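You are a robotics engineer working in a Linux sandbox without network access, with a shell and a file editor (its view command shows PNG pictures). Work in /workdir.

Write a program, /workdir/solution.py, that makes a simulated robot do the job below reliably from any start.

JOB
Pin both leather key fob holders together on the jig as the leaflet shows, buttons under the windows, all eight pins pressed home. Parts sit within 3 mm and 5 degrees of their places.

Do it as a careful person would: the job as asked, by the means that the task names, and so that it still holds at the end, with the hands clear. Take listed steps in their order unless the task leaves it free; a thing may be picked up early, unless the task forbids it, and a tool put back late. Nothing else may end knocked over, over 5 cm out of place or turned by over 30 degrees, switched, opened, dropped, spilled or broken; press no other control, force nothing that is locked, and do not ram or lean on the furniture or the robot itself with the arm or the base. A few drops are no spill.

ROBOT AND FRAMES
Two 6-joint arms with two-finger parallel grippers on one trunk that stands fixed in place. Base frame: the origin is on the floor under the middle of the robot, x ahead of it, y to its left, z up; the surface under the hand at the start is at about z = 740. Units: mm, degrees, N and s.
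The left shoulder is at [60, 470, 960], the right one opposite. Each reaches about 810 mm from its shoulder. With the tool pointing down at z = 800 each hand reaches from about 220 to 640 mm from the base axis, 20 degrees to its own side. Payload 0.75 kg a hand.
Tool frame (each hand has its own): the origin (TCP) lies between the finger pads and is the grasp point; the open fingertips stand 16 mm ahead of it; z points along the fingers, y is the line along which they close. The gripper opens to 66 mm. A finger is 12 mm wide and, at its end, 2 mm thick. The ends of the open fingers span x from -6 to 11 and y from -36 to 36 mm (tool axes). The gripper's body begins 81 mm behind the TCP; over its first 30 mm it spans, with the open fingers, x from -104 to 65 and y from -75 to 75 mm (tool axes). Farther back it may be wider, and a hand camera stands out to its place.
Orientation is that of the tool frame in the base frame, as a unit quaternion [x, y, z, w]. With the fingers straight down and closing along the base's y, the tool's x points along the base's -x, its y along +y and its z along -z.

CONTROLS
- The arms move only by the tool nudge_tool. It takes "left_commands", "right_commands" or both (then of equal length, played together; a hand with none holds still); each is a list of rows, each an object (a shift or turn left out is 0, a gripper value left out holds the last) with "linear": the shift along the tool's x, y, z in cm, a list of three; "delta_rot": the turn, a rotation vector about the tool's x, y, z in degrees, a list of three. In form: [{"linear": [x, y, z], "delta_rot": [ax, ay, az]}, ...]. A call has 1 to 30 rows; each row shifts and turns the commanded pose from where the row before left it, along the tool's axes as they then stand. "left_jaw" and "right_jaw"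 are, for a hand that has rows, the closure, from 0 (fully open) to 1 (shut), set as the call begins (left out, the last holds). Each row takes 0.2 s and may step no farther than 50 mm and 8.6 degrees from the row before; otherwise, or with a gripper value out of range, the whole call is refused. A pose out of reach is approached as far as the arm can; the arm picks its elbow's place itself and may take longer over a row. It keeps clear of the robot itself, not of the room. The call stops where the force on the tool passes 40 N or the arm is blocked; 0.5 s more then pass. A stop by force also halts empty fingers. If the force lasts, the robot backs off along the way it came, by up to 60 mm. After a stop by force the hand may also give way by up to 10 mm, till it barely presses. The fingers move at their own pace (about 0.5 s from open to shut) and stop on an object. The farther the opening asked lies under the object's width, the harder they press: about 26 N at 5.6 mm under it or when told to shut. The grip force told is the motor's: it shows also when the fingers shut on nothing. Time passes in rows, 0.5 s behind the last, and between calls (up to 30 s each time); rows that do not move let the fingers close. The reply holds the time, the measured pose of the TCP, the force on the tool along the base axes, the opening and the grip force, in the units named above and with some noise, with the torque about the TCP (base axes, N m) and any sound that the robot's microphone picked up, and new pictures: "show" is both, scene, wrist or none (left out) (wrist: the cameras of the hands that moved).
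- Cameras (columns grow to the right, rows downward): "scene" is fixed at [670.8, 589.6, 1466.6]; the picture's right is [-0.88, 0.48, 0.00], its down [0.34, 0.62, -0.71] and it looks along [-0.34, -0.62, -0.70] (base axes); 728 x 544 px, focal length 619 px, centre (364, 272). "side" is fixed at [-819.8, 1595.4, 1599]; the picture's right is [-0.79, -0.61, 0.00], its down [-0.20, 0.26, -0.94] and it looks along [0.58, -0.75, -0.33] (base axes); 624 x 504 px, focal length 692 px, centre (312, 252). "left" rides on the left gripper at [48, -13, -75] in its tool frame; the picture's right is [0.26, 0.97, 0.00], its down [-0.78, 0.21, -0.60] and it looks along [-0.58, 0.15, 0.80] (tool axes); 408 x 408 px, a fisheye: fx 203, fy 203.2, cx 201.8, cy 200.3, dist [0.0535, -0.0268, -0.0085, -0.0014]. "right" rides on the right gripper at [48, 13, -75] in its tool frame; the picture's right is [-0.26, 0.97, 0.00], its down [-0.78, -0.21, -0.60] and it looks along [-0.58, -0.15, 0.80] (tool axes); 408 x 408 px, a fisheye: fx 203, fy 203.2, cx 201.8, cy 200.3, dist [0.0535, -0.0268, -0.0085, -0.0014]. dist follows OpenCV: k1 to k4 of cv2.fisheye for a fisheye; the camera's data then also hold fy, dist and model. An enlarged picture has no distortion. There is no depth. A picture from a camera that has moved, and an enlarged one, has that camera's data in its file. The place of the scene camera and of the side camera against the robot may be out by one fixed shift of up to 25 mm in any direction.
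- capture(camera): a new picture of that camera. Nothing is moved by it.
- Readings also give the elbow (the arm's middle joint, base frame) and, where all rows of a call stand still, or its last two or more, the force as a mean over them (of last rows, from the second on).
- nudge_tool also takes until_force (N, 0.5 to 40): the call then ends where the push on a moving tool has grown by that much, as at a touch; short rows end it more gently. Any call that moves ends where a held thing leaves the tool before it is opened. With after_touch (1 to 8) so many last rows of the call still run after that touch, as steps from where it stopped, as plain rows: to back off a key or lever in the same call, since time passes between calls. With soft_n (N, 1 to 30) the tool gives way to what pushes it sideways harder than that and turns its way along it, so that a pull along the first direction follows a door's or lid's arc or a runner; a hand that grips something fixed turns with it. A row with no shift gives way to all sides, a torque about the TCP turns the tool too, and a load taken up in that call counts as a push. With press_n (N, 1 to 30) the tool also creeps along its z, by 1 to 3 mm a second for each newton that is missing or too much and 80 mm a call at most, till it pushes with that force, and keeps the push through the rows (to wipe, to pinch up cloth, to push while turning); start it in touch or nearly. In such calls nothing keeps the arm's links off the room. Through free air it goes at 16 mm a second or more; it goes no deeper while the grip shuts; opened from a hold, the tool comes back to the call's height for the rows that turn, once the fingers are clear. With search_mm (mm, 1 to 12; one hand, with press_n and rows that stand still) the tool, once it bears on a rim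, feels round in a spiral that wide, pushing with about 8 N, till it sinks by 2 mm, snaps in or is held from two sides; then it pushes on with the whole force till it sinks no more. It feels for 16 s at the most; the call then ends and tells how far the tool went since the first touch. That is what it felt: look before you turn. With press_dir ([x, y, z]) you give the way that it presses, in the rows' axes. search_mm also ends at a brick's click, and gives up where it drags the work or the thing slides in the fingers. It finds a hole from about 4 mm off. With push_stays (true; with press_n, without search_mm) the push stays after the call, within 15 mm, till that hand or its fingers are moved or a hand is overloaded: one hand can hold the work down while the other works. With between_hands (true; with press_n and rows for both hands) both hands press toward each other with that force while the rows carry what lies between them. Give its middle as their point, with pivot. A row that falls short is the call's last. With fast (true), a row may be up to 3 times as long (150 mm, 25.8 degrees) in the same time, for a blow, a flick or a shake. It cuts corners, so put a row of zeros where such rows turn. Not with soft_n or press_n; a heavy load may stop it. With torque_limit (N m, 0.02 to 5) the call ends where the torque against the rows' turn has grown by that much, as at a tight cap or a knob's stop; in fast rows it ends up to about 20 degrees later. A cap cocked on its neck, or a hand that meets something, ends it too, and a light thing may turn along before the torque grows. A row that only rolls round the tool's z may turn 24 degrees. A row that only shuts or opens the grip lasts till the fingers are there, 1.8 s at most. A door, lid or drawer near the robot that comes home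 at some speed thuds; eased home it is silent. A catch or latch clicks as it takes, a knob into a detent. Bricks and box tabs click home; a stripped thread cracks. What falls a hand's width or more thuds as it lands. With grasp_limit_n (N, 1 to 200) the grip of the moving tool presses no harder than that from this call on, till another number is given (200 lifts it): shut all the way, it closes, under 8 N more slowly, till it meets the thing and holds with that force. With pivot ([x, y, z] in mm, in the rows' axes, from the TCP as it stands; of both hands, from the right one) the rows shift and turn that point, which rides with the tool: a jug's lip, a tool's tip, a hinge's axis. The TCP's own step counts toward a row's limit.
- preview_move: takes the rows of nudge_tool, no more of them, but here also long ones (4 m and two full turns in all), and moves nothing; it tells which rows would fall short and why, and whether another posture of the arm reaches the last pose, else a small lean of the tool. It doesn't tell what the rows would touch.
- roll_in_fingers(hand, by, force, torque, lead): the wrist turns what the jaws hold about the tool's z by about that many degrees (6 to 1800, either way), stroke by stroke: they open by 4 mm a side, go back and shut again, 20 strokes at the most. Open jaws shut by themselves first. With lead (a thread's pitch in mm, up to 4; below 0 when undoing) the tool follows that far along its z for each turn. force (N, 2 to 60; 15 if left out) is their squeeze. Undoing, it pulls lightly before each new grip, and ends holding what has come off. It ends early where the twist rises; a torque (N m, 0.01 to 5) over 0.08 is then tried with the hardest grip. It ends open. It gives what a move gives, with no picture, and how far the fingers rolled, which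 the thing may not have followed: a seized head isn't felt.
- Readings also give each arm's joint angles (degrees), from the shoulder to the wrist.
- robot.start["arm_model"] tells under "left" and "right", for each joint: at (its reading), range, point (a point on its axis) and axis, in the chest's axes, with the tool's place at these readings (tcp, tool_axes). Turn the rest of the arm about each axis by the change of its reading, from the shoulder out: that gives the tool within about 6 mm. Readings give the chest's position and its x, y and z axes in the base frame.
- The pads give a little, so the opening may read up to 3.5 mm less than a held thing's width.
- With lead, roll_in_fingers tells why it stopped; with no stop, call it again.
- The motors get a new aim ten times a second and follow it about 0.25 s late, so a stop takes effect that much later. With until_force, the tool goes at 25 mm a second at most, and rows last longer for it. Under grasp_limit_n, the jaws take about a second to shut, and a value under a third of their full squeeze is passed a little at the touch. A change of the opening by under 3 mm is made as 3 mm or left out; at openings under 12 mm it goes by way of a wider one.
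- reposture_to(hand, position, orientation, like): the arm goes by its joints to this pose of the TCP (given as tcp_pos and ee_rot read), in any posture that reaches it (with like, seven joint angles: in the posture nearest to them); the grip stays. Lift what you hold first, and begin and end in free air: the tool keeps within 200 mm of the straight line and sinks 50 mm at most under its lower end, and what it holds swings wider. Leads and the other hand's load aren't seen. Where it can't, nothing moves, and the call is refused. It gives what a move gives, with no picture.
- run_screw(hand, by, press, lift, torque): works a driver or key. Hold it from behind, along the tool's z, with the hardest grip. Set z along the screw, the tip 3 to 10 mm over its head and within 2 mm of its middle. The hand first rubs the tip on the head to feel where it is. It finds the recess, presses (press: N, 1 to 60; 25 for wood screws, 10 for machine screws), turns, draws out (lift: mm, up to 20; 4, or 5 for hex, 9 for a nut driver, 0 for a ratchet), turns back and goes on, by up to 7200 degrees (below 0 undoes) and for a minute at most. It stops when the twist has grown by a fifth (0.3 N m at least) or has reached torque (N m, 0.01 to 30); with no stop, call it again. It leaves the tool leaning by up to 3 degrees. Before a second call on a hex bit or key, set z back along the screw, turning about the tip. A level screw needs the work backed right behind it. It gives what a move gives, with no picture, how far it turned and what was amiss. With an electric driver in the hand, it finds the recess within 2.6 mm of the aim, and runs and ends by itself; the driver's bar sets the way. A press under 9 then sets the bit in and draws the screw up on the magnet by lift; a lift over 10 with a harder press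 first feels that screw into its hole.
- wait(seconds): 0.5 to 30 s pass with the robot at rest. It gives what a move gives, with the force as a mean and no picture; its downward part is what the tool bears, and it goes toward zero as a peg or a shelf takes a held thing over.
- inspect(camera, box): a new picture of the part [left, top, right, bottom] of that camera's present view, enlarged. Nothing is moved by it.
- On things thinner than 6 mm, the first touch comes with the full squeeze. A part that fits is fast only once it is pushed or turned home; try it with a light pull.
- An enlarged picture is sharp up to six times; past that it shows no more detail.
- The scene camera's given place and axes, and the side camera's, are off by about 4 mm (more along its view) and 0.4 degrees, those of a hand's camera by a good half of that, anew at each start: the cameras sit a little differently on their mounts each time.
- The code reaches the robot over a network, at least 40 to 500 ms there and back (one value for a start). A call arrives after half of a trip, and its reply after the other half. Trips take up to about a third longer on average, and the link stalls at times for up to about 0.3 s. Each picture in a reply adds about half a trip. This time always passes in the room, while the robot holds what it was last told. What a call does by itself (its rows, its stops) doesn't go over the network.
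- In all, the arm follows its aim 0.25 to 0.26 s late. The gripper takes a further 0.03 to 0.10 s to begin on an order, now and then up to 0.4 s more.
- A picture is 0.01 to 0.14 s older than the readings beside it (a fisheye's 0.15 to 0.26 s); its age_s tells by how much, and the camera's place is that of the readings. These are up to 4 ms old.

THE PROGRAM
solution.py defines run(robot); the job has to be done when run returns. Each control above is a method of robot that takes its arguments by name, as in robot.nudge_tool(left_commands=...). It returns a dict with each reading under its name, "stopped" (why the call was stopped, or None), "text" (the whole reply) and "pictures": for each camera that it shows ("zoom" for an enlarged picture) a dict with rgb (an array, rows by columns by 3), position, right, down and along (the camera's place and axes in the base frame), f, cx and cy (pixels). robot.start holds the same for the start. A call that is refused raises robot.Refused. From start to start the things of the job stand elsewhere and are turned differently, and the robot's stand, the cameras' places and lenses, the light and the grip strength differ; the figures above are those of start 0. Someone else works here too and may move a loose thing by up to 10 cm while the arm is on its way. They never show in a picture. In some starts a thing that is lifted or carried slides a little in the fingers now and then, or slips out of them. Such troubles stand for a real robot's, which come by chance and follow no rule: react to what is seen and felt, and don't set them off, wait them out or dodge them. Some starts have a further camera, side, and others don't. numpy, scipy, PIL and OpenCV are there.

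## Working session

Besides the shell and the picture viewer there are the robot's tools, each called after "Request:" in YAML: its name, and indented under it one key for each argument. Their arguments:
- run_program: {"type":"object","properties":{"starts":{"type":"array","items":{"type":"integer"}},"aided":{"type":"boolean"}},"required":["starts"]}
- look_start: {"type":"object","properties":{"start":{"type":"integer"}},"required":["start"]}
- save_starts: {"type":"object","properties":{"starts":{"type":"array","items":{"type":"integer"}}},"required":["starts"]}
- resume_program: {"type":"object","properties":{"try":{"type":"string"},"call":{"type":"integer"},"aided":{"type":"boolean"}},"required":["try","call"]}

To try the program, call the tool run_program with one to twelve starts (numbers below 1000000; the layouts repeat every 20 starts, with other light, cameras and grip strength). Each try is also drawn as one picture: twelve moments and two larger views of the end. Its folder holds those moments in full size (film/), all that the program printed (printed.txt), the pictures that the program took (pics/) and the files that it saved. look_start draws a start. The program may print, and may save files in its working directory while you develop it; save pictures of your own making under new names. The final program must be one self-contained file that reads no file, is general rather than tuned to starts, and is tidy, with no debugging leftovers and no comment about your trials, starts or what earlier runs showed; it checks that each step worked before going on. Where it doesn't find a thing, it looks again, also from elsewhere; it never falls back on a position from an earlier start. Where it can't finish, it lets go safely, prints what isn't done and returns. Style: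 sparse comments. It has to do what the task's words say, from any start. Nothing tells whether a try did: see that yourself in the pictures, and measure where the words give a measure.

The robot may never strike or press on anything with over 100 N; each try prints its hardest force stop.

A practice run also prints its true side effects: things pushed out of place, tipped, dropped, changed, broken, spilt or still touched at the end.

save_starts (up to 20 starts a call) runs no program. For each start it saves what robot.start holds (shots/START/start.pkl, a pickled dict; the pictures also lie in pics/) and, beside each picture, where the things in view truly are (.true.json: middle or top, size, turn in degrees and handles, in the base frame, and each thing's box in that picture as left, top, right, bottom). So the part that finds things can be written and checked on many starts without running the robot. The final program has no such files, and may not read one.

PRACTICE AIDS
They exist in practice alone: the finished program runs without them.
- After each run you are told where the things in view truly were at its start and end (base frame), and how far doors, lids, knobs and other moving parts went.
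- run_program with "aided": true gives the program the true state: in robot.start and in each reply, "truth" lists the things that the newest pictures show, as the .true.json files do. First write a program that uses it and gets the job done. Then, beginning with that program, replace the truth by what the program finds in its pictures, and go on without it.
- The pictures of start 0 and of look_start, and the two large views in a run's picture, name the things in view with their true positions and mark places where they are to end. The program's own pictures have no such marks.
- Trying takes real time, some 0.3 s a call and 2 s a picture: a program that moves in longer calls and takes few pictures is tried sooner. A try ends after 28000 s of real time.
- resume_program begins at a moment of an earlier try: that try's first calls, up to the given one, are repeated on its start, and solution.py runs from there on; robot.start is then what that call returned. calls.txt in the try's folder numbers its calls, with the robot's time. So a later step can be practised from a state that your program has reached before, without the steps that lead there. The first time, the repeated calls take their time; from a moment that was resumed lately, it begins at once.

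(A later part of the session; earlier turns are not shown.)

```bash
cd /workdir; cat src/c_vision.py
```

```text
# ---------------------------------------------------------------- fitting the model to pictures

class View:
    """A picture with its lens, and the camera's pose as read and as it is now believed to be."""

    def __init__(self, picture):
        self.rgb = np.asarray(picture["rgb"]).astype(np.float32)
        self.size = np.array(self.rgb.shape[1::-1])
        self.focal = np.array([picture["f"], picture.get("fy", picture["f"])], float)
        self.centre = np.array([picture["cx"], picture["cy"]], float)
        self.dist = picture["dist"] if picture.get("model") == "fisheye" else None
        u, _, vt = np.linalg.svd(np.column_stack([picture["right"], picture["down"], picture["along"]]))
        self.read = pose(picture["position"], u @ vt)
        self.pose = self.read.copy()

    def bend(self, angle):
        k, a2 = self.dist, angle * angle
        return angle * (1 + a2 * (k[0] + a2 * (k[1] + a2 * (k[2] + a2 * k[3]))))

    def project(self, X):
        """Pixels of points in the base frame, and whether each is in the picture."""
        X = (np.asarray(X, float) - self.pose[:3, 3]) @ self.pose[:3, :3]
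        side = np.hypot(X[..., 0], X[..., 1]) + 1e-9
        angle = np.arctan2(side, X[..., 2])
        capped = np.minimum(angle, 1.3)
        radius = np.tan(capped) if self.dist is None else self.bend(capped)
        uv = X[..., :2] * (radius / side)[..., None] * self.focal + self.centre
        return uv, (angle < 1.08) & np.all((uv > 3) & (uv < self.size - 3), axis=-1)

    def rays(self, uv):
        """Unit rays through pixels, in the base frame."""
        xy = (np.asarray(uv, float) - self.centre) / self.focal
        radius = np.linalg.norm(xy, axis=-1) + 1e-9
        if self.dist is None:
            angle = np.arctan(radius)
        else:
            table = np.linspace(0, 1.3, 400)
            angle = np.interp(radius, self.bend(table), table)
        d = np.concatenate([xy * (np.sin(angle) / radius)[..., None], np.cos(angle)[..., None]], axis=-1)
        return d @ self.pose[:3, :3].T

    def sample(self, uv):
        uv = (uv - 0.5).astype(np.float32)
        return cv2.remap(self.rgb, uv[..., 0], uv[..., 1], cv2.INTER_LINEAR, borderMode=cv2.BORDER_REPLICATE)


def cast(bodies, origin, rays):
    """What each ray meets first: distance, number of the body, expected log colour."""
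    depth, owner, colour = np.full(len(rays), np.inf), np.full(len(rays), -1), np.zeros((len(rays), 3))
    for k, body in enumerate(bodies):
        R = body.pose[:3, :3]
        o, d = (origin - body.at) @ R, rays @ R
        for solid in body.shape.solids:
            to = solid.centre - o
            i = np.flatnonzero(to @ to - np.maximum(d @ to, 0) ** 2 < solid.radius ** 2)
            if len(i):
                t, normal = solid.hit(o, d[i])
                first = t < depth[i]
                i = i[first]
                depth[i], owner[i] = t[first], k
                shade = 0.0 if solid.smooth else 0.4 * (np.clip(normal[first] @ R[2], 0, 1)[:, None] - 1)
                colour[i] = LOG_COLOUR[solid.colour] + shade
    return depth, owner, colour


def silhouette(solid, eye):
    local = (solid.points - eye) @ frame_along(solid.centre - eye)
    flat = (1000 * local[:, :2] / np.maximum(local[:, 2:], 1)).astype(np.float32)
    return along_loop(solid.points[cv2.convexHull(flat, returnPoints=False)[:, 0]], 0.6)


TONE = np.array([[1 / 3, 1 / 3, 1 / 3], [1, -1, 0], [0, 1, -1]]) / np.array([[0.25], [0.1], [0.1]])


class Edges:
    """Visible edge points of some bodies in a view, each with a search line across it."""

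    def __init__(self, view, bodies, scene, reach, spacing=5.0):
        self.view, eye = view, view.pose[:3, 3]
        X, D, ink, size, who = [], [], [], [], []
        for body in bodies:
            lines = body.shape.lines + [silhouette(s, apply(inv(body.pose), eye)) + (None, 99)
                                        for s in body.shape.solids if s.smooth]
            for points, directions, mark, extent in lines:
                X.append(apply(body.pose, points))
                D.append(directions @ body.pose[:3, :3].T)
                ink.append(np.broadcast_to(np.nan if mark is None else mark, (len(points), 3)))
                size.append(np.full(len(points), extent))
                who.append(np.full(len(points), scene.index(body)))
        X, D, ink, size, who = (np.concatenate(a) for a in (X, D, ink, size, who))
        uv, seen = view.project(X)
        marked = ~np.isnan(ink[:, 0])
        distance = np.linalg.norm(X - eye, axis=1)
        seen &= size * view.focal[0] / distance > 7
        run = np.cumsum(np.minimum(np.linalg.norm(np.diff(uv, axis=0, prepend=uv[:1]), axis=1)
                                   * np.where(marked, 2, 1), spacing) / spacing).astype(int)
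        i = np.flatnonzero(seen & (np.diff(run, prepend=-1) > 0))
        X, D, ink, who, uv, marked, distance = (a[i] for a in (X, D, ink, who, uv, marked, distance))
        tangent = unit(view.project(X + 0.05 * D)[0] - uv)
        across = np.column_stack([tangent[:, 1], -tangent[:, 0]])
        inward = view.project(X + 0.05 * np.cross(UP, D))[0] - uv
        across[marked & (np.sum(inward * across, 1) < 0)] *= -1
        n = len(X)
        depth, owner, colour = cast(scene, eye, view.rays(np.vstack([uv + 1.5 * across, uv - 1.5 * across])))
        depth, owner = depth.reshape(2, n), owner.reshape(2, n)
        step = np.where(marked[:, None], ink, colour[:n]) - colour[n:]
        slack = 1.5 + 6 * distance / view.focal[0]
        mine = (owner == who) & (np.abs(depth - distance) < np.where(marked, slack, slack + 5))
        keep = mine.any(0) & (depth.min(0) > distance - slack - np.where(marked, 0, 5)) & (owner.min(0) >= 0)
        keep &= np.linalg.norm(step @ TONE.T, axis=1) > 0.5
        self.X, self.uv, self.across, self.tangent = X[keep], uv[keep], across[keep], tangent[keep]
        self.marked, self.offsets = marked[keep], np.arange(-reach, reach + 1.0)
        if keep.any():
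            self.measure(step[keep] @ TONE.T)

    def __len__(self):
        return len(self.X)

    def measure(self, expected):
        """How well each place on each search line matches the expected change of colour."""
        t = np.arange(self.offsets[0] - 2, self.offsets[-1] + 3)
        line = self.uv[:, None] + t[None, :, None] * self.across[:, None]
        side = np.where(self.marked, 0.4, 1.2)[:, None, None] * self.tangent[:, None]
        rgb = sum(self.view.sample(line + k * side) for k in (-1, 0, 1)) / 3
        tone = np.log(rgb + 6) @ TONE.T
        change = tone[:, 4:] - tone[:, :-4]
        strength = np.linalg.norm(expected, axis=1)[:, None]
        agree = np.einsum("ntc,nc->nt", change, expected) / strength
        cosine = agree / (np.linalg.norm(change, axis=2) + 1e-6)
        self.score = np.clip(agree / np.maximum(0.6 * strength, 0.8), 0, 1) * np.clip(cosine, 0, 1) ** 2
        slope = np.linalg.norm(rgb[:, 2:] - rgb[:, :-2], axis=2)
        before, middle, after = slope[:, :-2], slope[:, 1:-1], slope[:, 2:]
        peak = (middle >= before) & (middle > after)
        self.places = self.offsets + np.where(peak, 0.5 * (before - after) / np.minimum(before - 2 * middle + after, -1e-6), 0)
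        self.peaks = np.where(peak, self.score, 0)

    def jacobian(self, centre):
        """Pixels across the edge for each mm and degree that the points move about centre."""
        g = np.column_stack([np.sum((self.view.project(self.X + 0.05 * e)[0] - self.uv) * self.across, 1) / 0.05
                             for e in np.eye(3)])
        return np.hstack([g, np.radians(np.cross(self.X - centre, g))])


def search(edges, J, spread, rng):
    """The motion, within the prior's spread, that lays most edge points on matching edges."""
    score, reach = np.vstack([e.score for e in edges]), int(edges[0].offsets[-1])
    pick = rng.permutation(len(J))[:450]
    score, A = score[pick].astype(np.float32), (J[pick] @ spread).astype(np.float32)
    rows = np.arange(len(A))[None]
    mean, root = np.zeros(spread.shape[1]), np.eye(spread.shape[1])
    for _ in range(9):
        width = float(np.clip(0.3 * np.sqrt(np.median(np.sum((A @ root) ** 2, 1))), 0.7, 6))
        field = cv2.GaussianBlur(cv2.dilate(score, np.ones((1, 2 * int(width) + 1))), (0, 1), width)
        field[:, [0, -1]] = field.mean(1, keepdims=True)
        z = mean + rng.standard_normal((700, len(mean))) @ root.T
        index = np.clip(np.rint(z.astype(np.float32) @ A.T), -reach, reach).astype(int) + reach
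        merit = field[rows, index].mean(1) - 0.003 * np.sum(z * z, 1)
        best = z[np.argsort(-merit)[:35]]
        mean, root = best.mean(0), np.linalg.cholesky(1.3 * np.cov(best.T) + 1e-6 * np.eye(len(mean)))
    return mean


class Fit:
    """Outcome of a fit: share of edge points matched, their number, and the pose's information."""

    def __init__(self, share=0.0, count=0, information=None, centre=None):
        self.share, self.count, self.centre = share, count, centre
        self.information = np.zeros((6, 6)) if information is None else information


def fit(views, bodies, scene, centre, spread, move, rounds=3):
    """Finds the motion of the bodies against the views; move(M) carries out each step of it.

    The columns of spread are one standard deviation of the motion (shift, turn about centre).
    """
    rng = np.random.default_rng(0)
    total, result = np.zeros(spread.shape[1]), Fit()
    for k in range(rounds):
        reach = 5
        if k < rounds - 1:
            probe = [Edges(v, bodies, scene, 1, 15) for v in views]
            wander = [np.linalg.norm(e.jacobian(centre) @ spread, axis=1) for e in probe if len(e)]
            if not wander:
                return Fit()
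            reach = int(np.clip(2.5 * np.percentile(np.concatenate(wander), 80) / 4 ** k, 5, 90))
        edges = [e for e in (Edges(v, bodies, scene, reach) for v in views) if len(e)]
        if sum(map(len, edges)) < 8:
            return Fit()
        J = np.vstack([e.jacobian(centre) for e in edges])
        places, peaks = np.vstack([e.places for e in edges]), np.vstack([e.peaks for e in edges])
        A, rows = J @ spread, np.arange(len(J))
        z = search(edges, J, spread / 4 ** k, rng) / 4 ** k if reach > 6 else np.zeros(len(total))
        for width in (3, 2.5, 2, 1.5, 1.2, 1, 1):
            miss = places - (A @ z)[:, None]
            liking = peaks / (1 + (miss / width) ** 2) ** 2
            j = liking.argmax(1)
            w = 0.3 * liking[rows, j]
            z = np.linalg.solve((A.T * w) @ A + np.eye(len(z)), (A.T * w) @ places[rows, j] - total)
        total += z
        move(twist(spread @ z, centre))
        matched = (np.abs(miss[rows, j]) < 1.5) & (peaks[rows, j] > 0.25)
        result = Fit(matched.mean(), int(matched.sum()), (J.T * w) @ J, centre)
    return result


def spread_of(shift, angle):
    return np.diag(np.r_[np.broadcast_to(shift, 3), np.broadcast_to(angle, 3)].astype(float))


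def fit_camera(views, bodies, scene, centre, spread, rounds=3, riders=()):
    """Moves the views, and the bodies that ride with them, until they see the bodies where they are."""
    def move(M):
        for thing in (*views, *riders):
            thing.pose = inv(M) @ thing.pose
    return fit(views, bodies, scene, centre, spread, move, rounds)


def fit_body(views, body, scene, spread, rounds=3, centre=None):
    def move(M):
        body.pose = M @ body.pose
    others = [b for b in scene if b is not body]
    return fit(views, [body], others + [body], body.at.copy() if centre is None else centre, spread, move, rounds)


def board_colour(view, scene):
    """The log colour of the board in this picture, which everything else is judged against."""
    uv = (np.mgrid[0:1:40j, 0:1:40j].reshape(2, -1).T * 0.9 + 0.05) * view.size
    colour = cast(scene, view.pose[:3, 3], view.rays(uv))[2]
    seen = np.log(view.sample(uv[None])[0] + 6) - colour
    on_board = np.all(np.abs(colour) < 0.01, axis=1) & view.project(view.pose[:3, 3] + view.rays(uv))[1]
    return np.median(seen[on_board] if on_board.sum() > 20 else seen, axis=0)


def spot(view, body, scene, low, high):
    """Poses between two corners on the bench where the picture has the body's colour in the body's form."""
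    cell, solid = 1.5, body.shape.solids[0]
    level = body.at[2] + solid.centre[2] * body.pose[2, 2]
    x, y = np.meshgrid(np.arange(low[0], high[0], cell), np.arange(low[1], high[1], cell), indexing="ij")
    uv, seen = view.project(np.stack([x, y, np.full(x.shape, level)], -1))
    off = np.log(view.sample(uv) + 6) - board_colour(view, scene) - LOG_COLOUR[solid.colour]
    yellower = off[..., 1] - off[..., 2]
    if solid.colour == "brass":
        yellower = np.minimum(yellower - 0.1, 0)
    unlike = (off.mean(-1) / 0.6) ** 2 + ((off[..., 0] - off[..., 1]) / 0.2) ** 2 + (yellower / 0.25) ** 2
    likeness = (np.exp(-unlike / 2) * seen).astype(np.float32)
    for known in scene:
        if known.kind == "pin" or known.kind in LAYERS:
            cover = np.zeros(x.shape, np.uint8)
            for part in known.shape.solids:
                rays = apply(known.pose, part.points) - view.pose[:3, 3]
                on_level = view.pose[:2, 3] + rays[:, :2] * (level - view.pose[2, 3]) / np.minimum(rays[:, 2:], -1)
                cv2.fillConvexPoly(cover, cv2.convexHull(((on_level - low)[:, ::-1] / cell).astype(np.int32)), 1)
            likeness[cv2.dilate(cover, np.ones((5, 5))) > 0] *= 0 if known.kind == body.kind else 0.6

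    n = int(np.linalg.norm(solid.points, axis=1).max() / cell) + 12
    grid = np.mgrid[-n:n + 1, -n:n + 1, 0:1].reshape(3, -1).T * cell
    scores, yaws = [], np.arange(0, 360, 15)
    for yaw in yaws:
        turned = Body(body.kind, body.shape, pose(R=rot_z(yaw) @ body.pose[:3, :3]))
        _, owner, colour = cast([turned], 1000 * UP, unit(grid - 1000 * UP))
        hue = colour - LOG_COLOUR[solid.colour]
        inside = ((owner == 0) & (np.ptp(hue, axis=1) < 0.01)).reshape(2 * n + 1, -1).astype(np.float32)
        around = cv2.dilate(inside, np.ones((9, 9))) - cv2.dilate(inside, np.ones((3, 3)))
        scores.append(cv2.filter2D(likeness, -1, inside / inside.sum() - around / around.sum()))
    best = np.max(scores, axis=0)
    if solid.colour == "brass":
        too_wide = cv2.blur(likeness, (25, 25)) > 0.3
        best[cv2.dilate(too_wide.astype(np.uint8), np.ones((31, 31))) > 0] *= 0.3
    while best.max() > 0.18:
        i, j = np.unravel_index(best.argmax(), best.shape)
        yaw = yaws[np.argmax([s[i, j] for s in scores])]
        yield pose([x[i, j], y[i, j], body.at[2]], rot_z(yaw) @ body.pose[:3, :3])
        best[np.hypot(x - x[i, j], y - y[i, j]) < 0.6 * solid.radius + 5] = 0
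```

```bash
cd /workdir; cat src/d_arm.py
```

```text
# ---------------------------------------------------------------- the arms

class Trouble(Exception):
    """A step did not work out; it may be tried again."""


def hinge(axis, angles):
    """Turns about the x (0), y (1) or z (2) axis, for any number of angles."""
    c, s = np.cos(np.radians(angles)), np.sin(np.radians(angles))
    i, j = (axis + 1) % 3, (axis + 2) % 3
    R = np.zeros(np.shape(angles) + (3, 3))
    R[..., axis, axis], R[..., i, i], R[..., j, j], R[..., i, j], R[..., j, i] = 1, c, c, -s, s
    return R


class Chain:
    """An arm's kinematics. Its angles are zero with the arm stretched straight up."""

    def __init__(self, start, side):
        model = start["arm_model"][side]
        P = np.array(model["point"]) + start["chest position"]
        upper = P[3] - P[1]
        self.shoulder = P[1]
        self.lengths = [np.linalg.norm(upper), np.linalg.norm(P[5] - P[3]), math.dist(model["tcp"], model["point"][5])]
        sign = math.copysign(1, model["axis"][0][2])
        crank = math.degrees(math.atan2(math.hypot(*upper[:2]), upper[2])) - model["at"][1]
        self.signs, self.zeros = np.array([sign, 1, 1, sign, 1, sign]), np.array([0, crank, -crank, 0, 0, 0])
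        self.low, self.high = (np.delete(model["range"], 2, 0) + self.zeros[:, None]).T
        self.low[2], self.low[4] = 14, 6

    def settle(self, angles, M):
        """The joint angles that agree best with the rounded readings of both the joints and the tool."""
        q = np.delete(angles, 2) * self.signs + self.zeros
        J = self.jacobian(q)
        return q + np.linalg.solve(J.T @ J + 1.2 * np.eye(6), J.T @ gap_between(self.forward(q), M))

    def links(self, q):
        """The tool's pose, and each joint's axis and a point on it."""
        R, p, axes, points = np.eye(3), self.shoulder, [], []
        for k, (axis, length) in enumerate(zip((2, 1, 1, 2, 1, 2), (0, *self.lengths[:2], 0, self.lengths[2], 0))):
            R = R @ hinge(axis, q[..., k])
            axes.append(R[..., axis])
            points.append(p + 0 * R[..., 2])
            p = p + R[..., 2] * length
        return pose(p, R), np.stack(axes, -2), np.stack(points, -2)

    def forward(self, q):
        return self.links(q)[0]

    def jacobian(self, q):
        M, axes, points = self.links(q)
        return np.hstack([np.radians(np.cross(axes, M[:3, 3] - points)), axes]).T

    def levers(self, q):
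        """How the hand's weight loads each joint."""
        M, axes, points = self.links(q)
        weight = M[..., :3, :] @ [-25, 0, -110, 1]
        return np.cross(weight[..., None, :] - points, axes)[..., 2] / [500, 500, 300, 100, 100, 100]

    def inverse(self, M):
        a, b, c = self.lengths
        w = M[..., :3, 3] - M[..., :3, 2] * c - self.shoulder
        d = np.minimum(np.linalg.norm(w, axis=-1), a + b - 1e-6)
        heading = np.degrees(np.arctan2(w[..., 1], w[..., 0]))
        slope = np.degrees(np.arctan2(np.hypot(w[..., 0], w[..., 1]), w[..., 2]))
        upper = slope - np.degrees(np.arccos((a * a + d * d - b * b) / (2 * a * d)))
        fore = slope + np.degrees(np.arccos((b * b + d * d - a * a) / (2 * b * d)))
        W = np.swapaxes(hinge(2, heading) @ hinge(1, fore), -1, -2) @ M[..., :3, :3]
        wrist = [np.arctan2(W[..., 1, 2], W[..., 0, 2]), np.arccos(np.clip(W[..., 2, 2], -1, 1)),
                 np.arctan2(W[..., 2, 1], -W[..., 2, 0])]
        return np.stack([heading, upper, fore - upper, *np.degrees(wrist)], -1)

    def room(self, q):
        """Degrees to the nearest limit, a straight elbow or wrist included."""
        return np.minimum(q - self.low, self.high - q).min(-1)


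class Calibration:
    """Where the tool truly is at given joint readings, learnt from the pictures by a Kalman filter.

    The state: a passing and a lasting offset of each joint, its sag, the shoulder's place, the tool's mount.
    """
    SPREAD = np.r_[0.1, 0.1, 0.1, 0.25, 0.2, 0.25, 1.5, 1.5, 1.5, 2, 2, 2, 0.01, 1.5, 1.5, 1.5, 1.5, 0.5,
                   20, 20, 5, 1.5, 1.5, 1.5, 0.4, 0.4, 0.4]

    def __init__(self, chain):
        self.chain, self.x, self.P = chain, np.zeros(len(self.SPREAD)), np.diag(self.SPREAD ** 2)
        self.posture = np.zeros(6)

    def offsets(self, q):
        return self.x[:6] + self.x[6:12] + self.x[12:18] * self.chain.levers(q)

    def true_pose(self, q):
        M = self.chain.forward(q + self.offsets(q))
        return pose(self.x[18:21]) @ M @ twist(self.x[21:], np.zeros(3))

    def joints_for(self, T):
        true = self.chain.inverse(pose(-self.x[18:21]) @ T @ inv(twist(self.x[21:], np.zeros(3))))
        q = true - self.offsets(true - self.offsets(true))
        q[..., 2] *= true[..., 2] > 8
        return q

    def slopes(self, q):
        J, R = self.chain.jacobian(q + self.offsets(q)), self.true_pose(q)[:3, :3]
        return np.hstack([J, J, J * self.chain.levers(q), np.eye(6, 3), np.kron(np.eye(2), R)])

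    def spread(self, q):
        H = self.slopes(q)
        return np.linalg.cholesky(H @ self.P @ H.T + 1e-6 * np.eye(6))

    def age(self, q):
        """The passing offsets fade with the distance from the posture in which they were learnt."""
        keep, self.posture = math.exp(-np.abs(q - self.posture) @ [8, 8, 6, 3, 3, 1.5] / 150), q
        self.x[:6] *= keep
        self.P[:6] *= keep
        self.P[:, :6] *= keep
        self.P[:6, :6] += np.diag(self.SPREAD[:6] ** 2) * (1 - keep ** 2)

    def doubt(self, factor):
        self.P[:6, :6] += np.diag((factor * self.SPREAD[:6]) ** 2)

    def learn(self, q, seen, information):
        floor = np.diag([0.1, 0.1, 0.1, 0.04, 0.04, 0.04]) ** 2
        H = self.slopes(q)
        S = H @ self.P @ H.T
        for _ in range(2):
            self.x += self.P @ H.T @ np.linalg.solve(S + 1e-5 * np.eye(6), gap_between(self.true_pose(q), seen))
        noise = np.linalg.inv(information + 1e-6 * np.eye(6)) + floor
        self.P -= self.P @ H.T @ np.linalg.solve(S + noise, H @ self.P)
        self.P = (self.P + self.P.T) / 2


class Friction:
    """Each joint rests a little off its command (sag), and follows it only beyond a dead band (play).

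    Each move misses its aim by a new small shift, and each turn leaves a small error till the next.
    A Kalman filter learns the sags, the plays and that error.
    """
    STIFFNESS = np.array([3000, 4700, 3900, 2700, 2700, 2700])  # N mm for each degree
    SHIFT_ERROR, TURN_ERROR = np.array([0.22, 0.22, 0.4]), 0.25

    def __init__(self):
        self.x = np.array([0, 0.4, -0.1, 0, 0, 0, 0.15, 0.85, 0.43, 0.16, 0.18, 0.17, 0, 0, 0])
        self.P = np.diag(np.r_[0.05, 0.2, 0.15, 0.08, 0.15, 0.05, 0.25 * self.x[6:12], 0, 0, 0] ** 2)
        self.gearing = np.zeros((6, 6))

    def response(self, q, command, x=None):
        x = self.x if x is None else x
        pull, play = command + x[..., :6] + x[..., 12:] @ self.gearing[:, 3:].T - q, np.abs(x[..., 6:12])
        return pull - 0.95 * np.clip(pull, -play, play)

    def lag(self, way):
        return self.x[:6] - 0.95 * way * self.x[6:12]

    def samples(self, n, rng):
        """States that may be the true one, and the errors of joint angles that a move may bring."""
        z = rng.standard_normal((n // 2, 18))
        z = np.vstack([z, -z]) / np.sqrt(np.mean(z ** 2, 0))
        x = self.x + z[:, :15] @ np.linalg.cholesky(self.P + 1e-9 * np.eye(15)).T
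        return x, (self.SHIFT_ERROR * z[:, 15:]) @ self.gearing[:, :3].T

    def age(self, jacobian, travel, turned):
        self.gearing = np.linalg.inv(jacobian)
        drift = np.array([0.2, 1, 1, 0.6, 0.6, 0.2, 0.2, 1, 0.6, 0.3, 0.3, 0.2, 0, 0, 0])
        self.P += np.diag(drift ** 2) * (1e-5 + min(4e-5 * travel, 0.004))
        if turned:
            self.x[12:], self.P[12:], self.P[:, 12:] = 0, 0, 0
            self.P[12:, 12:] = self.TURN_ERROR ** 2 * np.eye(3)

    def learn(self, q, command, moved):
        """Learns from the joints that have moved from q, or should have."""
        expected = self.response(q, command)
        way = np.sign(expected + moved)
        least = 0.05 * self.x[6:12] + 0.04
        H = np.hstack([np.eye(6), -0.95 * np.diag(way), self.gearing[:, 3:]])
        noise = (self.gearing[:, :3] * self.SHIFT_ERROR ** 2) @ self.gearing[:, :3].T
        noise += np.diag(np.where(way * moved > least, 0.03, np.where(way * expected > least, 0.07, 100)) ** 2)
        gain = self.P @ H.T @ np.linalg.inv(H @ self.P @ H.T + noise)
        self.x += gain @ np.clip(q + moved - command - H @ self.x, -1.5, 1.5)
        self.x[6:12] = np.clip(self.x[6:12], 0.05, 1.4)
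        self.P -= gain @ H @ self.P


class Arm:
    """Moves are planned in joint angles and sent as rows, with each joint's friction allowed for."""

    def __init__(self, robot, side):
        self.robot, self.side, self.sign = robot, side, 1 if side == "left" else -1
        self.chain = Chain(robot.start, side)
        self.calibration = Calibration(self.chain)
        self.friction = Friction()
        self.sounds = set()
        self.note(robot.start)
        self.command = self.chain.inverse(self.read)
        self.lens = View(robot.start["pictures"][side])
        self.camera = inv(self.read) @ self.lens.read
        self.fingers = [Body("finger", finger_shape(k), pose(), k) for k in (1, -1)]
        self.palm = Body("palm", palm_shape(self.sign), pose())
        self.held, self.hold = None, None
        self.aim, self.snags = None, []  # the pose being made for, and those at which something went wrong

    def note(self, reply):
        def get(name):
            return np.array(reply[f"{self.side}_{name}"], float)
        self.reply, self.gap = reply, float(get("finger_gap"))
        self.sounds.update(re.findall(r"\w+", " ".join(re.findall(r"heard:.*", reply.get("text", "")))))
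        self.read = pose(get("tcp_pos"), Rotation.from_quat(get("ee_rot")).as_matrix())
        self.q = self.chain.settle(get("joint angles"), self.read)

    @property
    def pose(self):
        return self.calibration.true_pose(self.q)

    def riders(self):
        """The hand's own parts and what it holds, each put where it now is."""
        T = self.palm.pose = self.pose
        for finger in self.fingers:
            finger.pose = T @ pose([0, finger.side * self.gap / 2, 0])
        if self.held:
            self.held.pose = T @ self.hold
        return self.fingers + [self.palm] + [self.held] * bool(self.held)

    def send(self, waypoints, still=0, opening=None, **options):
        """Commands these joint angles, a row each. Returns why the arm stopped early, or None."""
        rows, M = [], self.chain.forward(self.command)
        for q in waypoints:
            step = inv(M) @ self.chain.forward(q)
            shift, turned = step[:3, 3].round(1), turn_of(step[:3, :3]).round(2)
            rows.append({"linear": (shift / 10).tolist(), "delta_rot": turned.tolist()})
            M = M @ pose(shift, turn(turned))
        command = self.chain.inverse(M)
        self.friction.age(self.chain.jacobian(command), np.abs(command - self.command).sum(),
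                          any(any(row["delta_rot"]) for row in rows))
        rows += [{"linear": [0, 0, 0]}] * still
        if opening is not None:
            options[f"{self.side}_jaw"] = float(np.clip(1 - opening / 66, 0, 1))
        for k in range(0, len(rows), 30):
            self.note(self.robot.nudge_tool(**{f"{self.side}_commands": rows[k:k + 30]}, **options))
            if self.reply["stopped"]:
                self.command = self.q.copy()
                return self.reply["stopped"]
        self.command = command
        return None

    def line(self, a, b, step):
        """Joint angles from a to b, close enough for one row each."""
        for n in range(1 + int(np.abs(b - a).max() / 9), 200):
            points = np.linspace(a, b, n + 1)
            M = self.chain.forward(points)
            turned = Rotation.from_matrix(M[1:, :3, :3] @ np.swapaxes(M[:-1, :3, :3], 1, 2)).magnitude()
            if np.linalg.norm(np.diff(M[:, :3, 3], axis=0), axis=1).max() < step and np.degrees(turned.max()) < 8:
                break
        return list(points[1:])

    def follow(self, path, step=40, free=True, **options):
        """Goes through these joint angles; free says that nothing will be touched."""
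        waypoints, q, command = [], self.q, self.command
        for goal in path:
            before, moving = q, np.abs(goal - q) > 0.05
            lag = np.where(moving, self.friction.lag(np.sign(goal - q)), q - command)
            if np.abs(goal - q).max() > 0.5 and np.abs(q - lag - command).max() > 0.5:
                waypoints += 2 * waypoints[-1:] + self.line(command, q - lag, 45)  # dwell, then take up the play
                command = q - lag
            waypoints += self.line(command, goal - lag, step)
            q, command = goal, goal - lag
        stopped = self.send(waypoints, **options)
        if free and not stopped:
            self.friction.learn(before, self.command, self.q - before)
        return stopped

    def slide(self, shift, step=5, **options):
        """Shifts the command without turning it, which the arm follows more exactly than any turn."""
        M, n = self.chain.forward(self.command), int(np.linalg.norm(shift) / step) + 1
        return self.send([self.chain.inverse(shifted(M, np.multiply(shift, k / n))) for k in range(1, n + 1)], **options)

    def trim(self, point, goal, weight, onward=0.0, push=None):
        """Brings a point given in tool axes to goal by the slide that is expected to miss least.

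        A miss in height counts by weight, and the swerve that a further descent would begin with by
        onward. Where there may be a touch, push is its force, and the slide is kept short.
        """
        T, q, friction = self.pose, self.q, self.friction
        J = self.chain.jacobian(q + self.calibration.offsets(q))
        at_point = J[:3] + np.radians(np.cross(J[3:].T, T[:3, :3] @ point)).T
        per_shift = np.linalg.inv(self.chain.jacobian(self.command))[:, :3]
        loaded = self.command + np.degrees(at_point[2]) * (push or 0) / friction.STIFFNESS
        wanted, rng = goal - apply(T, point), np.random.default_rng(0)
        shift, (states, errors) = wanted, friction.samples(20, rng)
        thrift = 0.001 if push is None else 0.03 / (1 + push) ** 2
        for width in (8, 4, 2, 1, 0.4, 0.15):
            tries = shift + np.vstack([np.zeros(3), width * rng.standard_normal((150, 3))])
            command = loaded + (tries @ per_shift.T)[:, None]
            moved = friction.response(q, command + errors, states)
            further = friction.response(q + moved, command - 3 * per_shift[:, 2], states)
            misses = (moved @ at_point.T - wanted) * [1, 1, weight], onward * (further @ at_point.T + 3 * UP) * [1, 1, 0.3]
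            cost = sum(np.sum(miss ** 2, 2).mean(1) for miss in misses) + thrift * np.sum((tries - wanted) ** 2, 1)
            shift = tries[np.argmin(cost)]
        if self.slide(shift, 5, still=1 if push is None else 3):
            raise Trouble(f"the {self.side} hand met something")
        if push is None:
            friction.learn(q, self.command, self.q - q)

    def sink(self, point, goal, push=None):
        """Lowers the point to goal without turning back, steering as it goes."""
        above, owed = (apply(self.pose, point) - goal)[2], 0
        for _ in range(8 if push is None else 5):
            if above < 0.8:
                break
            if not owed:
                known = copy.deepcopy(self.friction)
            before, aim = above, max(0.6 * above - 1.2, 0)
            self.trim(point, goal + aim * UP, 0.5 if above > 3 else 0.8, 0.7, push)
            above = (apply(self.pose, point) - goal)[2]
            owed = 0 if before - above > 0.4 else owed + max(before - aim, 3)
            if owed > 11:
                self.friction = known
                if push is None and above > 3:
                    raise Trouble(f"the {self.side} hand was held up")
                break

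    def home_in(self, point, goal, tolerance, slack, push=None):
        """Trims till the point is at goal, within slack mm in height, or nearly so."""
        for n in range(10):
            miss = apply(self.pose, point) - goal
            level = abs(miss[2]) < slack + 0.1 * n
            if level and np.abs(miss[:2]).max() < tolerance + 0.04 * n:
                break
            self.trim(point, goal, 0.35 if level else 1.2, 0, push)

    def miss(self, T, points):
        """How far some points of the tool are off their places at pose T: aside at worst, and above."""
        off = apply(self.pose, points) - apply(T, points)
        return np.hypot(off[:, 0], off[:, 1]).max(), off[:, 2].mean()

    def set_jaws(self, opening, **options):
        return self.send([], 4, opening, **options)


def tool_axes(heading, tilt, roll=0.0):
    """Fingers down, leaning toward heading by tilt; with no roll the camera trails on the low side."""
    return hinge(2, heading) @ hinge(1, 180 - np.asarray(tilt, float)) @ hinge(2, roll)
```

```bash
cd /workdir; cat src/e_bench.py
```

```text
# ---------------------------------------------------------------- what is where

LYING = rot_y(90)


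def sure(result, share=0.5, count=30):
    return result.share >= share and result.count >= count


def spun_like(place, other):
    """A pin's pose, spun about its own axis to be as near as can be to another."""
    x = place[:3, :3].T @ other[:3, 0]
    return place @ pose(R=rot_z(math.degrees(math.atan2(x[1], x[0]))))


def best_of(tries):
    return max(tries, key=lambda t: t[0].count * t[0].share)


class Bench:
    """The model of the bench, kept in step with what the cameras see."""

    def __init__(self, robot):
        self.robot = robot
        self.arms = [Arm(robot, "left"), Arm(robot, "right")]
        self.board = Body("board", board_shape(), pose())
        self.jig = Body("jig", jig_shape(), pose([-9, 0, NEST_Z]))
        self.fixed = [self.board, self.jig] + [Body("rack", rack_shape(), pose([-120, 279 * k, BOARD_Z])) for k in (1, -1)]
        self.fixed.append(Body("rests", rests_shape(), pose()))
        self.leaflet = Body("leaflet", leaflet_shape(), pose([190, -70, TABLE_Z + 2]))
        self.platform = Body("platform", platform_shape(), pose())
        self.parts = {}
        for k, colour in LEATHER.items():
            for kind, shape, y, z in (("plain shell", plain_shape(colour), 155, 765), ("welt", welt_shape(), 243, 759),
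                                      ("window shell", window_shape(colour), 331, 759)):
                self.parts[kind, k] = Body(kind, shape, pose([35, k * y, z]), k)
        self.loose = list(self.parts.values())
        for k, colour in REMOTE.items():
            self.parts["remote", k] = Body("remote", remote_shape(colour), pose([0, 0, BOARD_Z + 8.9]), k)
        self.pin_shape = pin_shape()

    @property
    def pins(self):
        return [body for body in self.loose if body.kind == "pin"]

    def bodies(self, arm=None):
        resting = [b for b in self.loose if all(b is not a.held for a in self.arms)]
        return self.fixed + [self.leaflet, self.platform] + resting + (arm.riders() if arm else [])

    def place_of(self, kind, side):
        return self.jig.pose @ pose([0, side * NEST_Y, LAYERS[kind]])

    def terrain(self, without=None, ghosts=()):
        return Terrain([b for b in self.bodies() if b is not without] + list(ghosts))

    def stacks(self):
        """The parts as they will lie on the jig."""
        return [Body(b.kind, b.shape, self.place_of(b.kind, b.side)) for b in self.parts.values()]

    # ---- pictures

    def picture(self, arm, around=None):
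        """A new picture from the hand: the whole of it, or enlarged around some points."""
        if around is None:
            view = View(self.robot.capture(camera=arm.side)["pictures"][arm.side])
        else:
            arm.lens.pose = arm.pose @ arm.camera
            uv = arm.lens.project(around)[0]
            half = np.clip(np.ptp(uv, axis=0).max() / 2, 34, 150)
            middle = np.clip((uv.min(0) + uv.max(0)) / 2, half, arm.lens.size - half)
            box = [int(v) for v in (*(middle - half), *(middle + half))]
            view = View(self.robot.inspect(camera=arm.side, box=box)["pictures"]["zoom"])
        view.pose = arm.pose @ arm.camera
        return view

    def look(self, arm, around=None, skip=None, insist=True):
        """Takes a wide picture, and a close one if asked, and learns from them where the hand is."""
        marks = [b for b in self.bodies() if b in self.fixed or (b.kind in LAYERS and b is not skip)]
        arm.note(self.robot.wait(seconds=0.5))
        arm.calibration.age(arm.q)
        views = [self.picture(arm)]
        if not self.register(arm, views, marks, (0.7, 4, 10) if insist else (0.7, 2)) and insist:
            raise Trouble(f"the {arm.side} camera can't make out the bench")
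        if around is not None:
            views.append(self.picture(arm, around() if callable(around) else around))
        return views

    def sharpen(self, arm, views, marks):
        """Learns from a close picture just where the hand is against these marks."""
        calibration, scene, T = arm.calibration, self.bodies(arm), arm.pose
        calibration.doubt(0.3)
        result = fit_camera(views[1:], marks, scene, T[:3, 3], calibration.spread(arm.q), 3, arm.riders())
        if sure(result, 0.45, 30):
            calibration.learn(arm.q, views[1].pose @ inv(arm.camera), result.information)
        for view in views:
            view.pose = arm.pose @ arm.camera

    def register(self, arm, views, marks, doubts):
        calibration = arm.calibration
        for doubt in doubts:
            calibration.doubt(doubt)
            scene, T = self.bodies(arm), arm.pose
            result = fit_camera(views, marks, scene, T[:3, 3], calibration.spread(arm.q), 4, arm.riders())
            if sure(result, 0.45, 60) or sure(result, 0.8, 30):
                calibration.learn(arm.q, views[0].pose @ inv(arm.camera), result.information)
                return True
            for view in views:
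                view.pose = T @ arm.camera
        return False

    def measure_fingers(self, arm):
        """Finds how the camera sits against the fingertips."""
        tips = apply(arm.pose, box((-8, 14), (-40, 40), (2, 18)))
        view = self.picture(arm, tips)
        scene, T = self.bodies(arm), arm.pose
        result = fit_camera([view], arm.fingers, scene, view.pose[:3, 3].copy(), spread_of(2.5, 0.25), 4)
        if not sure(result, 0.5, 80):
            raise Trouble(f"the {arm.side} camera can't make out its fingers")
        arm.camera = inv(T) @ view.pose

    def measure_hold(self, arm, views):
        """Finds how the held thing sits in the fingers. Returns whether it could."""
        body, T, tries = arm.held, arm.pose, []
        for shift, angle in ((1.5, 3), (3, 7), (5, 14)):
            spread = np.kron(np.eye(2), T[:3, :3]) @ spread_of([shift, 0.5, shift], [0.5 * angle, angle, 0.5 * angle])
            tries.append((fit_body(views, body, self.bodies(arm), spread, 4, apply(T, PAD)), body.pose))
            if sure(tries[-1][0], 0.65, 25):
                break
        result, place = best_of(tries)
        if sure(result, 0.45, 25):
            arm.hold = inv(T) @ place
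        return sure(result, 0.45, 25)

    # ---- finding things

    def find_kit(self, views):
        """Finds the board with its kit, wherever it lies in front of the robot; the fixed cameras are trusted most."""
        kit, found, likely = self.fixed + self.loose, [], (500, -40, 0)
        starts = [np.array([x, y, 0]) for x in range(380, 661, 40) for y in range(-160, 161, 40)]
        for view in views:
            tilt, tries = 0.5 if view.dist is None else 3, []
            for start in sorted(starts, key=lambda p: math.dist(p, likely)):
                view.pose = shifted(view.read, -start)
                result = fit_camera([view], kit, kit, self.jig.at, spread_of([20, 20, 12], [tilt, tilt, 3]), 4)
                tries.append((result, view.pose))
                if sure(result, 0.6, 200):
                    break
            result, view.pose = best_of(tries)
            if sure(result, 0.4, 150):
                found.append((result.share - tilt / 10, view))
                likely = (view.read @ inv(view.pose))[:3, 3] * [1, 1, 0]
        if not found:
            raise Trouble("the kit was not found")
        best = max(found, key=lambda f: f[0])[1]
        M = best.read @ inv(best.pose)
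        M = pose([*apply(M, BOARD_Z * UP)[:2], 0], rot_z(yaw_of(M)))
        for thing in kit + views:
            thing.pose = M @ thing.pose
        self.find_leaflet([view for _, view in found])

    def find_leaflet(self, views):
        tries = []
        for x in (160, 195, 230):
            for y in range(-200, 121, 64):
                self.leaflet.pose = self.board.pose @ pose([x, y, TABLE_Z + 2])
                spread = spread_of([18, 30, 0.1], [0.01, 0.01, 5])
                tries.append((fit_body(views, self.leaflet, self.bodies(), spread), self.leaflet.pose))
        self.leaflet.pose = max(tries, key=lambda t: t[0].count)[1]

    def refit(self, arm, views, body, start, shift, angle):
        """Fits a thing that lies about, within the freedom that its lying leaves it. Returns the fit and the pose."""
        body.pose = start
        level = abs(lean_of(body.pose) - 90 * (body.kind == "pin")) < 2
        tilt = (1 if body.kind == "pin" else 0.3 + 0.1 * angle) if level else 0.7 * angle
        spread = spread_of([shift, shift, 0.3 + (0.05 if level else 0.4) * shift], [tilt, tilt, angle])
        return fit_body(views, body, self.bodies(arm), spread, 4), body.pose

    def guesses(self, body, place, view):
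        """The ways in which a thing spotted at this place may be lying."""
        terrain, eye, rind = self.terrain(body), view.pose[:3, 3], rind_of(body.shape)
        ray, turns = unit(place[:3, 3] - eye), [place[:3, :3], rot_z(180) @ place[:3, :3]]
        near = apply(place, np.vstack([rind, rind * [-1, -1, -1]]) * 1.2)
        floor = terrain.under(near)
        if np.ptp(floor) > 3:
            uphill = np.r_[(floor - floor.mean()) @ near[:, :2], 0]
            for R, angle in [(R, angle) for R in turns for angle in (14, 30)]:
                turns.append(turn(angle * unit(np.cross(-R[:, 2] if body.kind == "pin" else uphill, UP))) @ R)
        poses = []
        for R in turns + [rot_y(180)] * (body.kind == "pin"):
            base = np.array([-PIN_RADIUS * UP]) if body.kind == "pin" and abs(R[2, 2]) < 0.1 else rind @ R.T
            for dx, dy in ((0, 0), (-6, -6), (-6, 6), (6, -6), (6, 6)):
                at = place[:3, 3]
                for _ in range(2):
                    z = (terrain.under(base + at + [dx, dy, 0]) - base[:, 2]).max()
                    at = eye + ray * (z - eye[2]) / ray[2]
                if all(M[1] is not R or abs(M[0][2] - z) > 4 for M in poses):
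                    poses.append((at, R))
        return [pose(at, R) for at, R in poses]

    def confirm(self, arm, body, place, wide):
        """Looks closely at a place where a thing was spotted, and puts it in the model if it is there."""
        before, body.pose = body.pose, place
        radius = np.linalg.norm(corners_of(body) - body.at, axis=1).max()
        view = self.picture(arm, body.at + radius * np.vstack([np.eye(3), -np.eye(3)]))
        result, body.pose = best_of([self.refit(arm, [view], body, M, 3, 9) for M in self.guesses(body, place, wide)])
        twin = any(b is not body and b.kind == body.kind and math.dist(b.at, body.at) < 9 for b in self.loose)
        if twin or not sure(result, 0.5, 25):
            body.pose = before
            return False
        if body not in self.loose:
            self.loose.append(body)
        return True

    def spy(self, arm, body, shift=np.zeros(3)):
        """Brings the pose of a thing under the hand up to date; it may have gone by up to shift. Returns whether it could."""
        before = body.pose
        views = self.look(arm, lambda: np.vstack([corners_of(body, 4) + k * shift for k in (0, 1)]), body, False)
        tries = [self.refit(arm, views, body, shifted(before, k * shift), 3, 4)
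                 for k in np.linspace(0, 1, 1 + int(np.linalg.norm(shift) / 3.5))]
        if not sure(best_of(tries)[0], 0.65):
            tries.append(self.refit(arm, views, body, before, 7, 12))
        if not sure(best_of(tries)[0], 0.55):
            level = rot_z(yaw_of(before)) if body.kind != "pin" else rot_z(yaw_of(before[:, 2:])) @ LYING
            tries += [self.refit(arm, views, body, M, 3, 9) for M in self.guesses(body, pose(before[:3, 3], level), views[0])]
        result, place = best_of(tries)
        found = sure(result, 0.48)
        body.pose = before if not found else spun_like(place, before) if body.kind == "pin" else place
        return found

    def track(self, arm, views, body):
        """Follows a part that may have slid on its stack. Returns whether it is still to be seen."""
        before, tries = body.pose, []
        for shift in (1, 3):
            body.pose = before
            spread = spread_of([shift, shift, 0.01], [0.01, 0.01, shift])
            tries.append((fit_body(views, body, self.bodies(arm), spread, 4), body.pose))
        result, place = best_of(tries)
        body.pose = place if sure(result, 0.45) else before
        return sure(result, 0.45)

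    def seek(self, arm, view, body, most=1):
        """Looks in a wide picture for a thing that is not in the model, or for more pins."""
        rest = {"pin": 752, "remote": BOARD_Z + 8.9, "plain shell": 760}.get(body.kind, 755)
        probe = Body(body.kind, body.shape, pose([0, 0, rest], LYING if body.kind == "pin" else np.eye(3)))
        scene, eye, misses = self.bodies(arm), view.pose[:3, 3], 0
        for place in spot(view, probe, scene, *(self.board.at[:2] + [[-260, -520], [260, 520]])):
            ray = unit(place[:3, 3] - eye)
            first = scene[cast(scene, eye, ray[None])[1][0]]
            if first.kind in ("finger", "palm", "platform", "leaflet") or ray[2] > -0.55:
                continue
            if any(np.linalg.norm(np.cross(b.at - eye, ray)) < (8 if b in scene else 18)
                   for b in self.loose if b.kind == body.kind):
                continue
            if self.confirm(arm, body, place, view):
                body, most = Body("pin", self.pin_shape, pose()), most - 1
            else:
                misses += 1
            if most == 0 or misses == (5 if probe.kind == "pin" else 2):
                return

    @property
    def missing(self):
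        return [body for body in self.parts.values() if body not in self.loose]

    def seek_missing(self, arm, view):
        for body in self.missing:
            self.seek(arm, view, body)
        if len(self.pins) < 8:
            self.seek(arm, view, Body("pin", self.pin_shape, pose()), 8 - len(self.pins))
```

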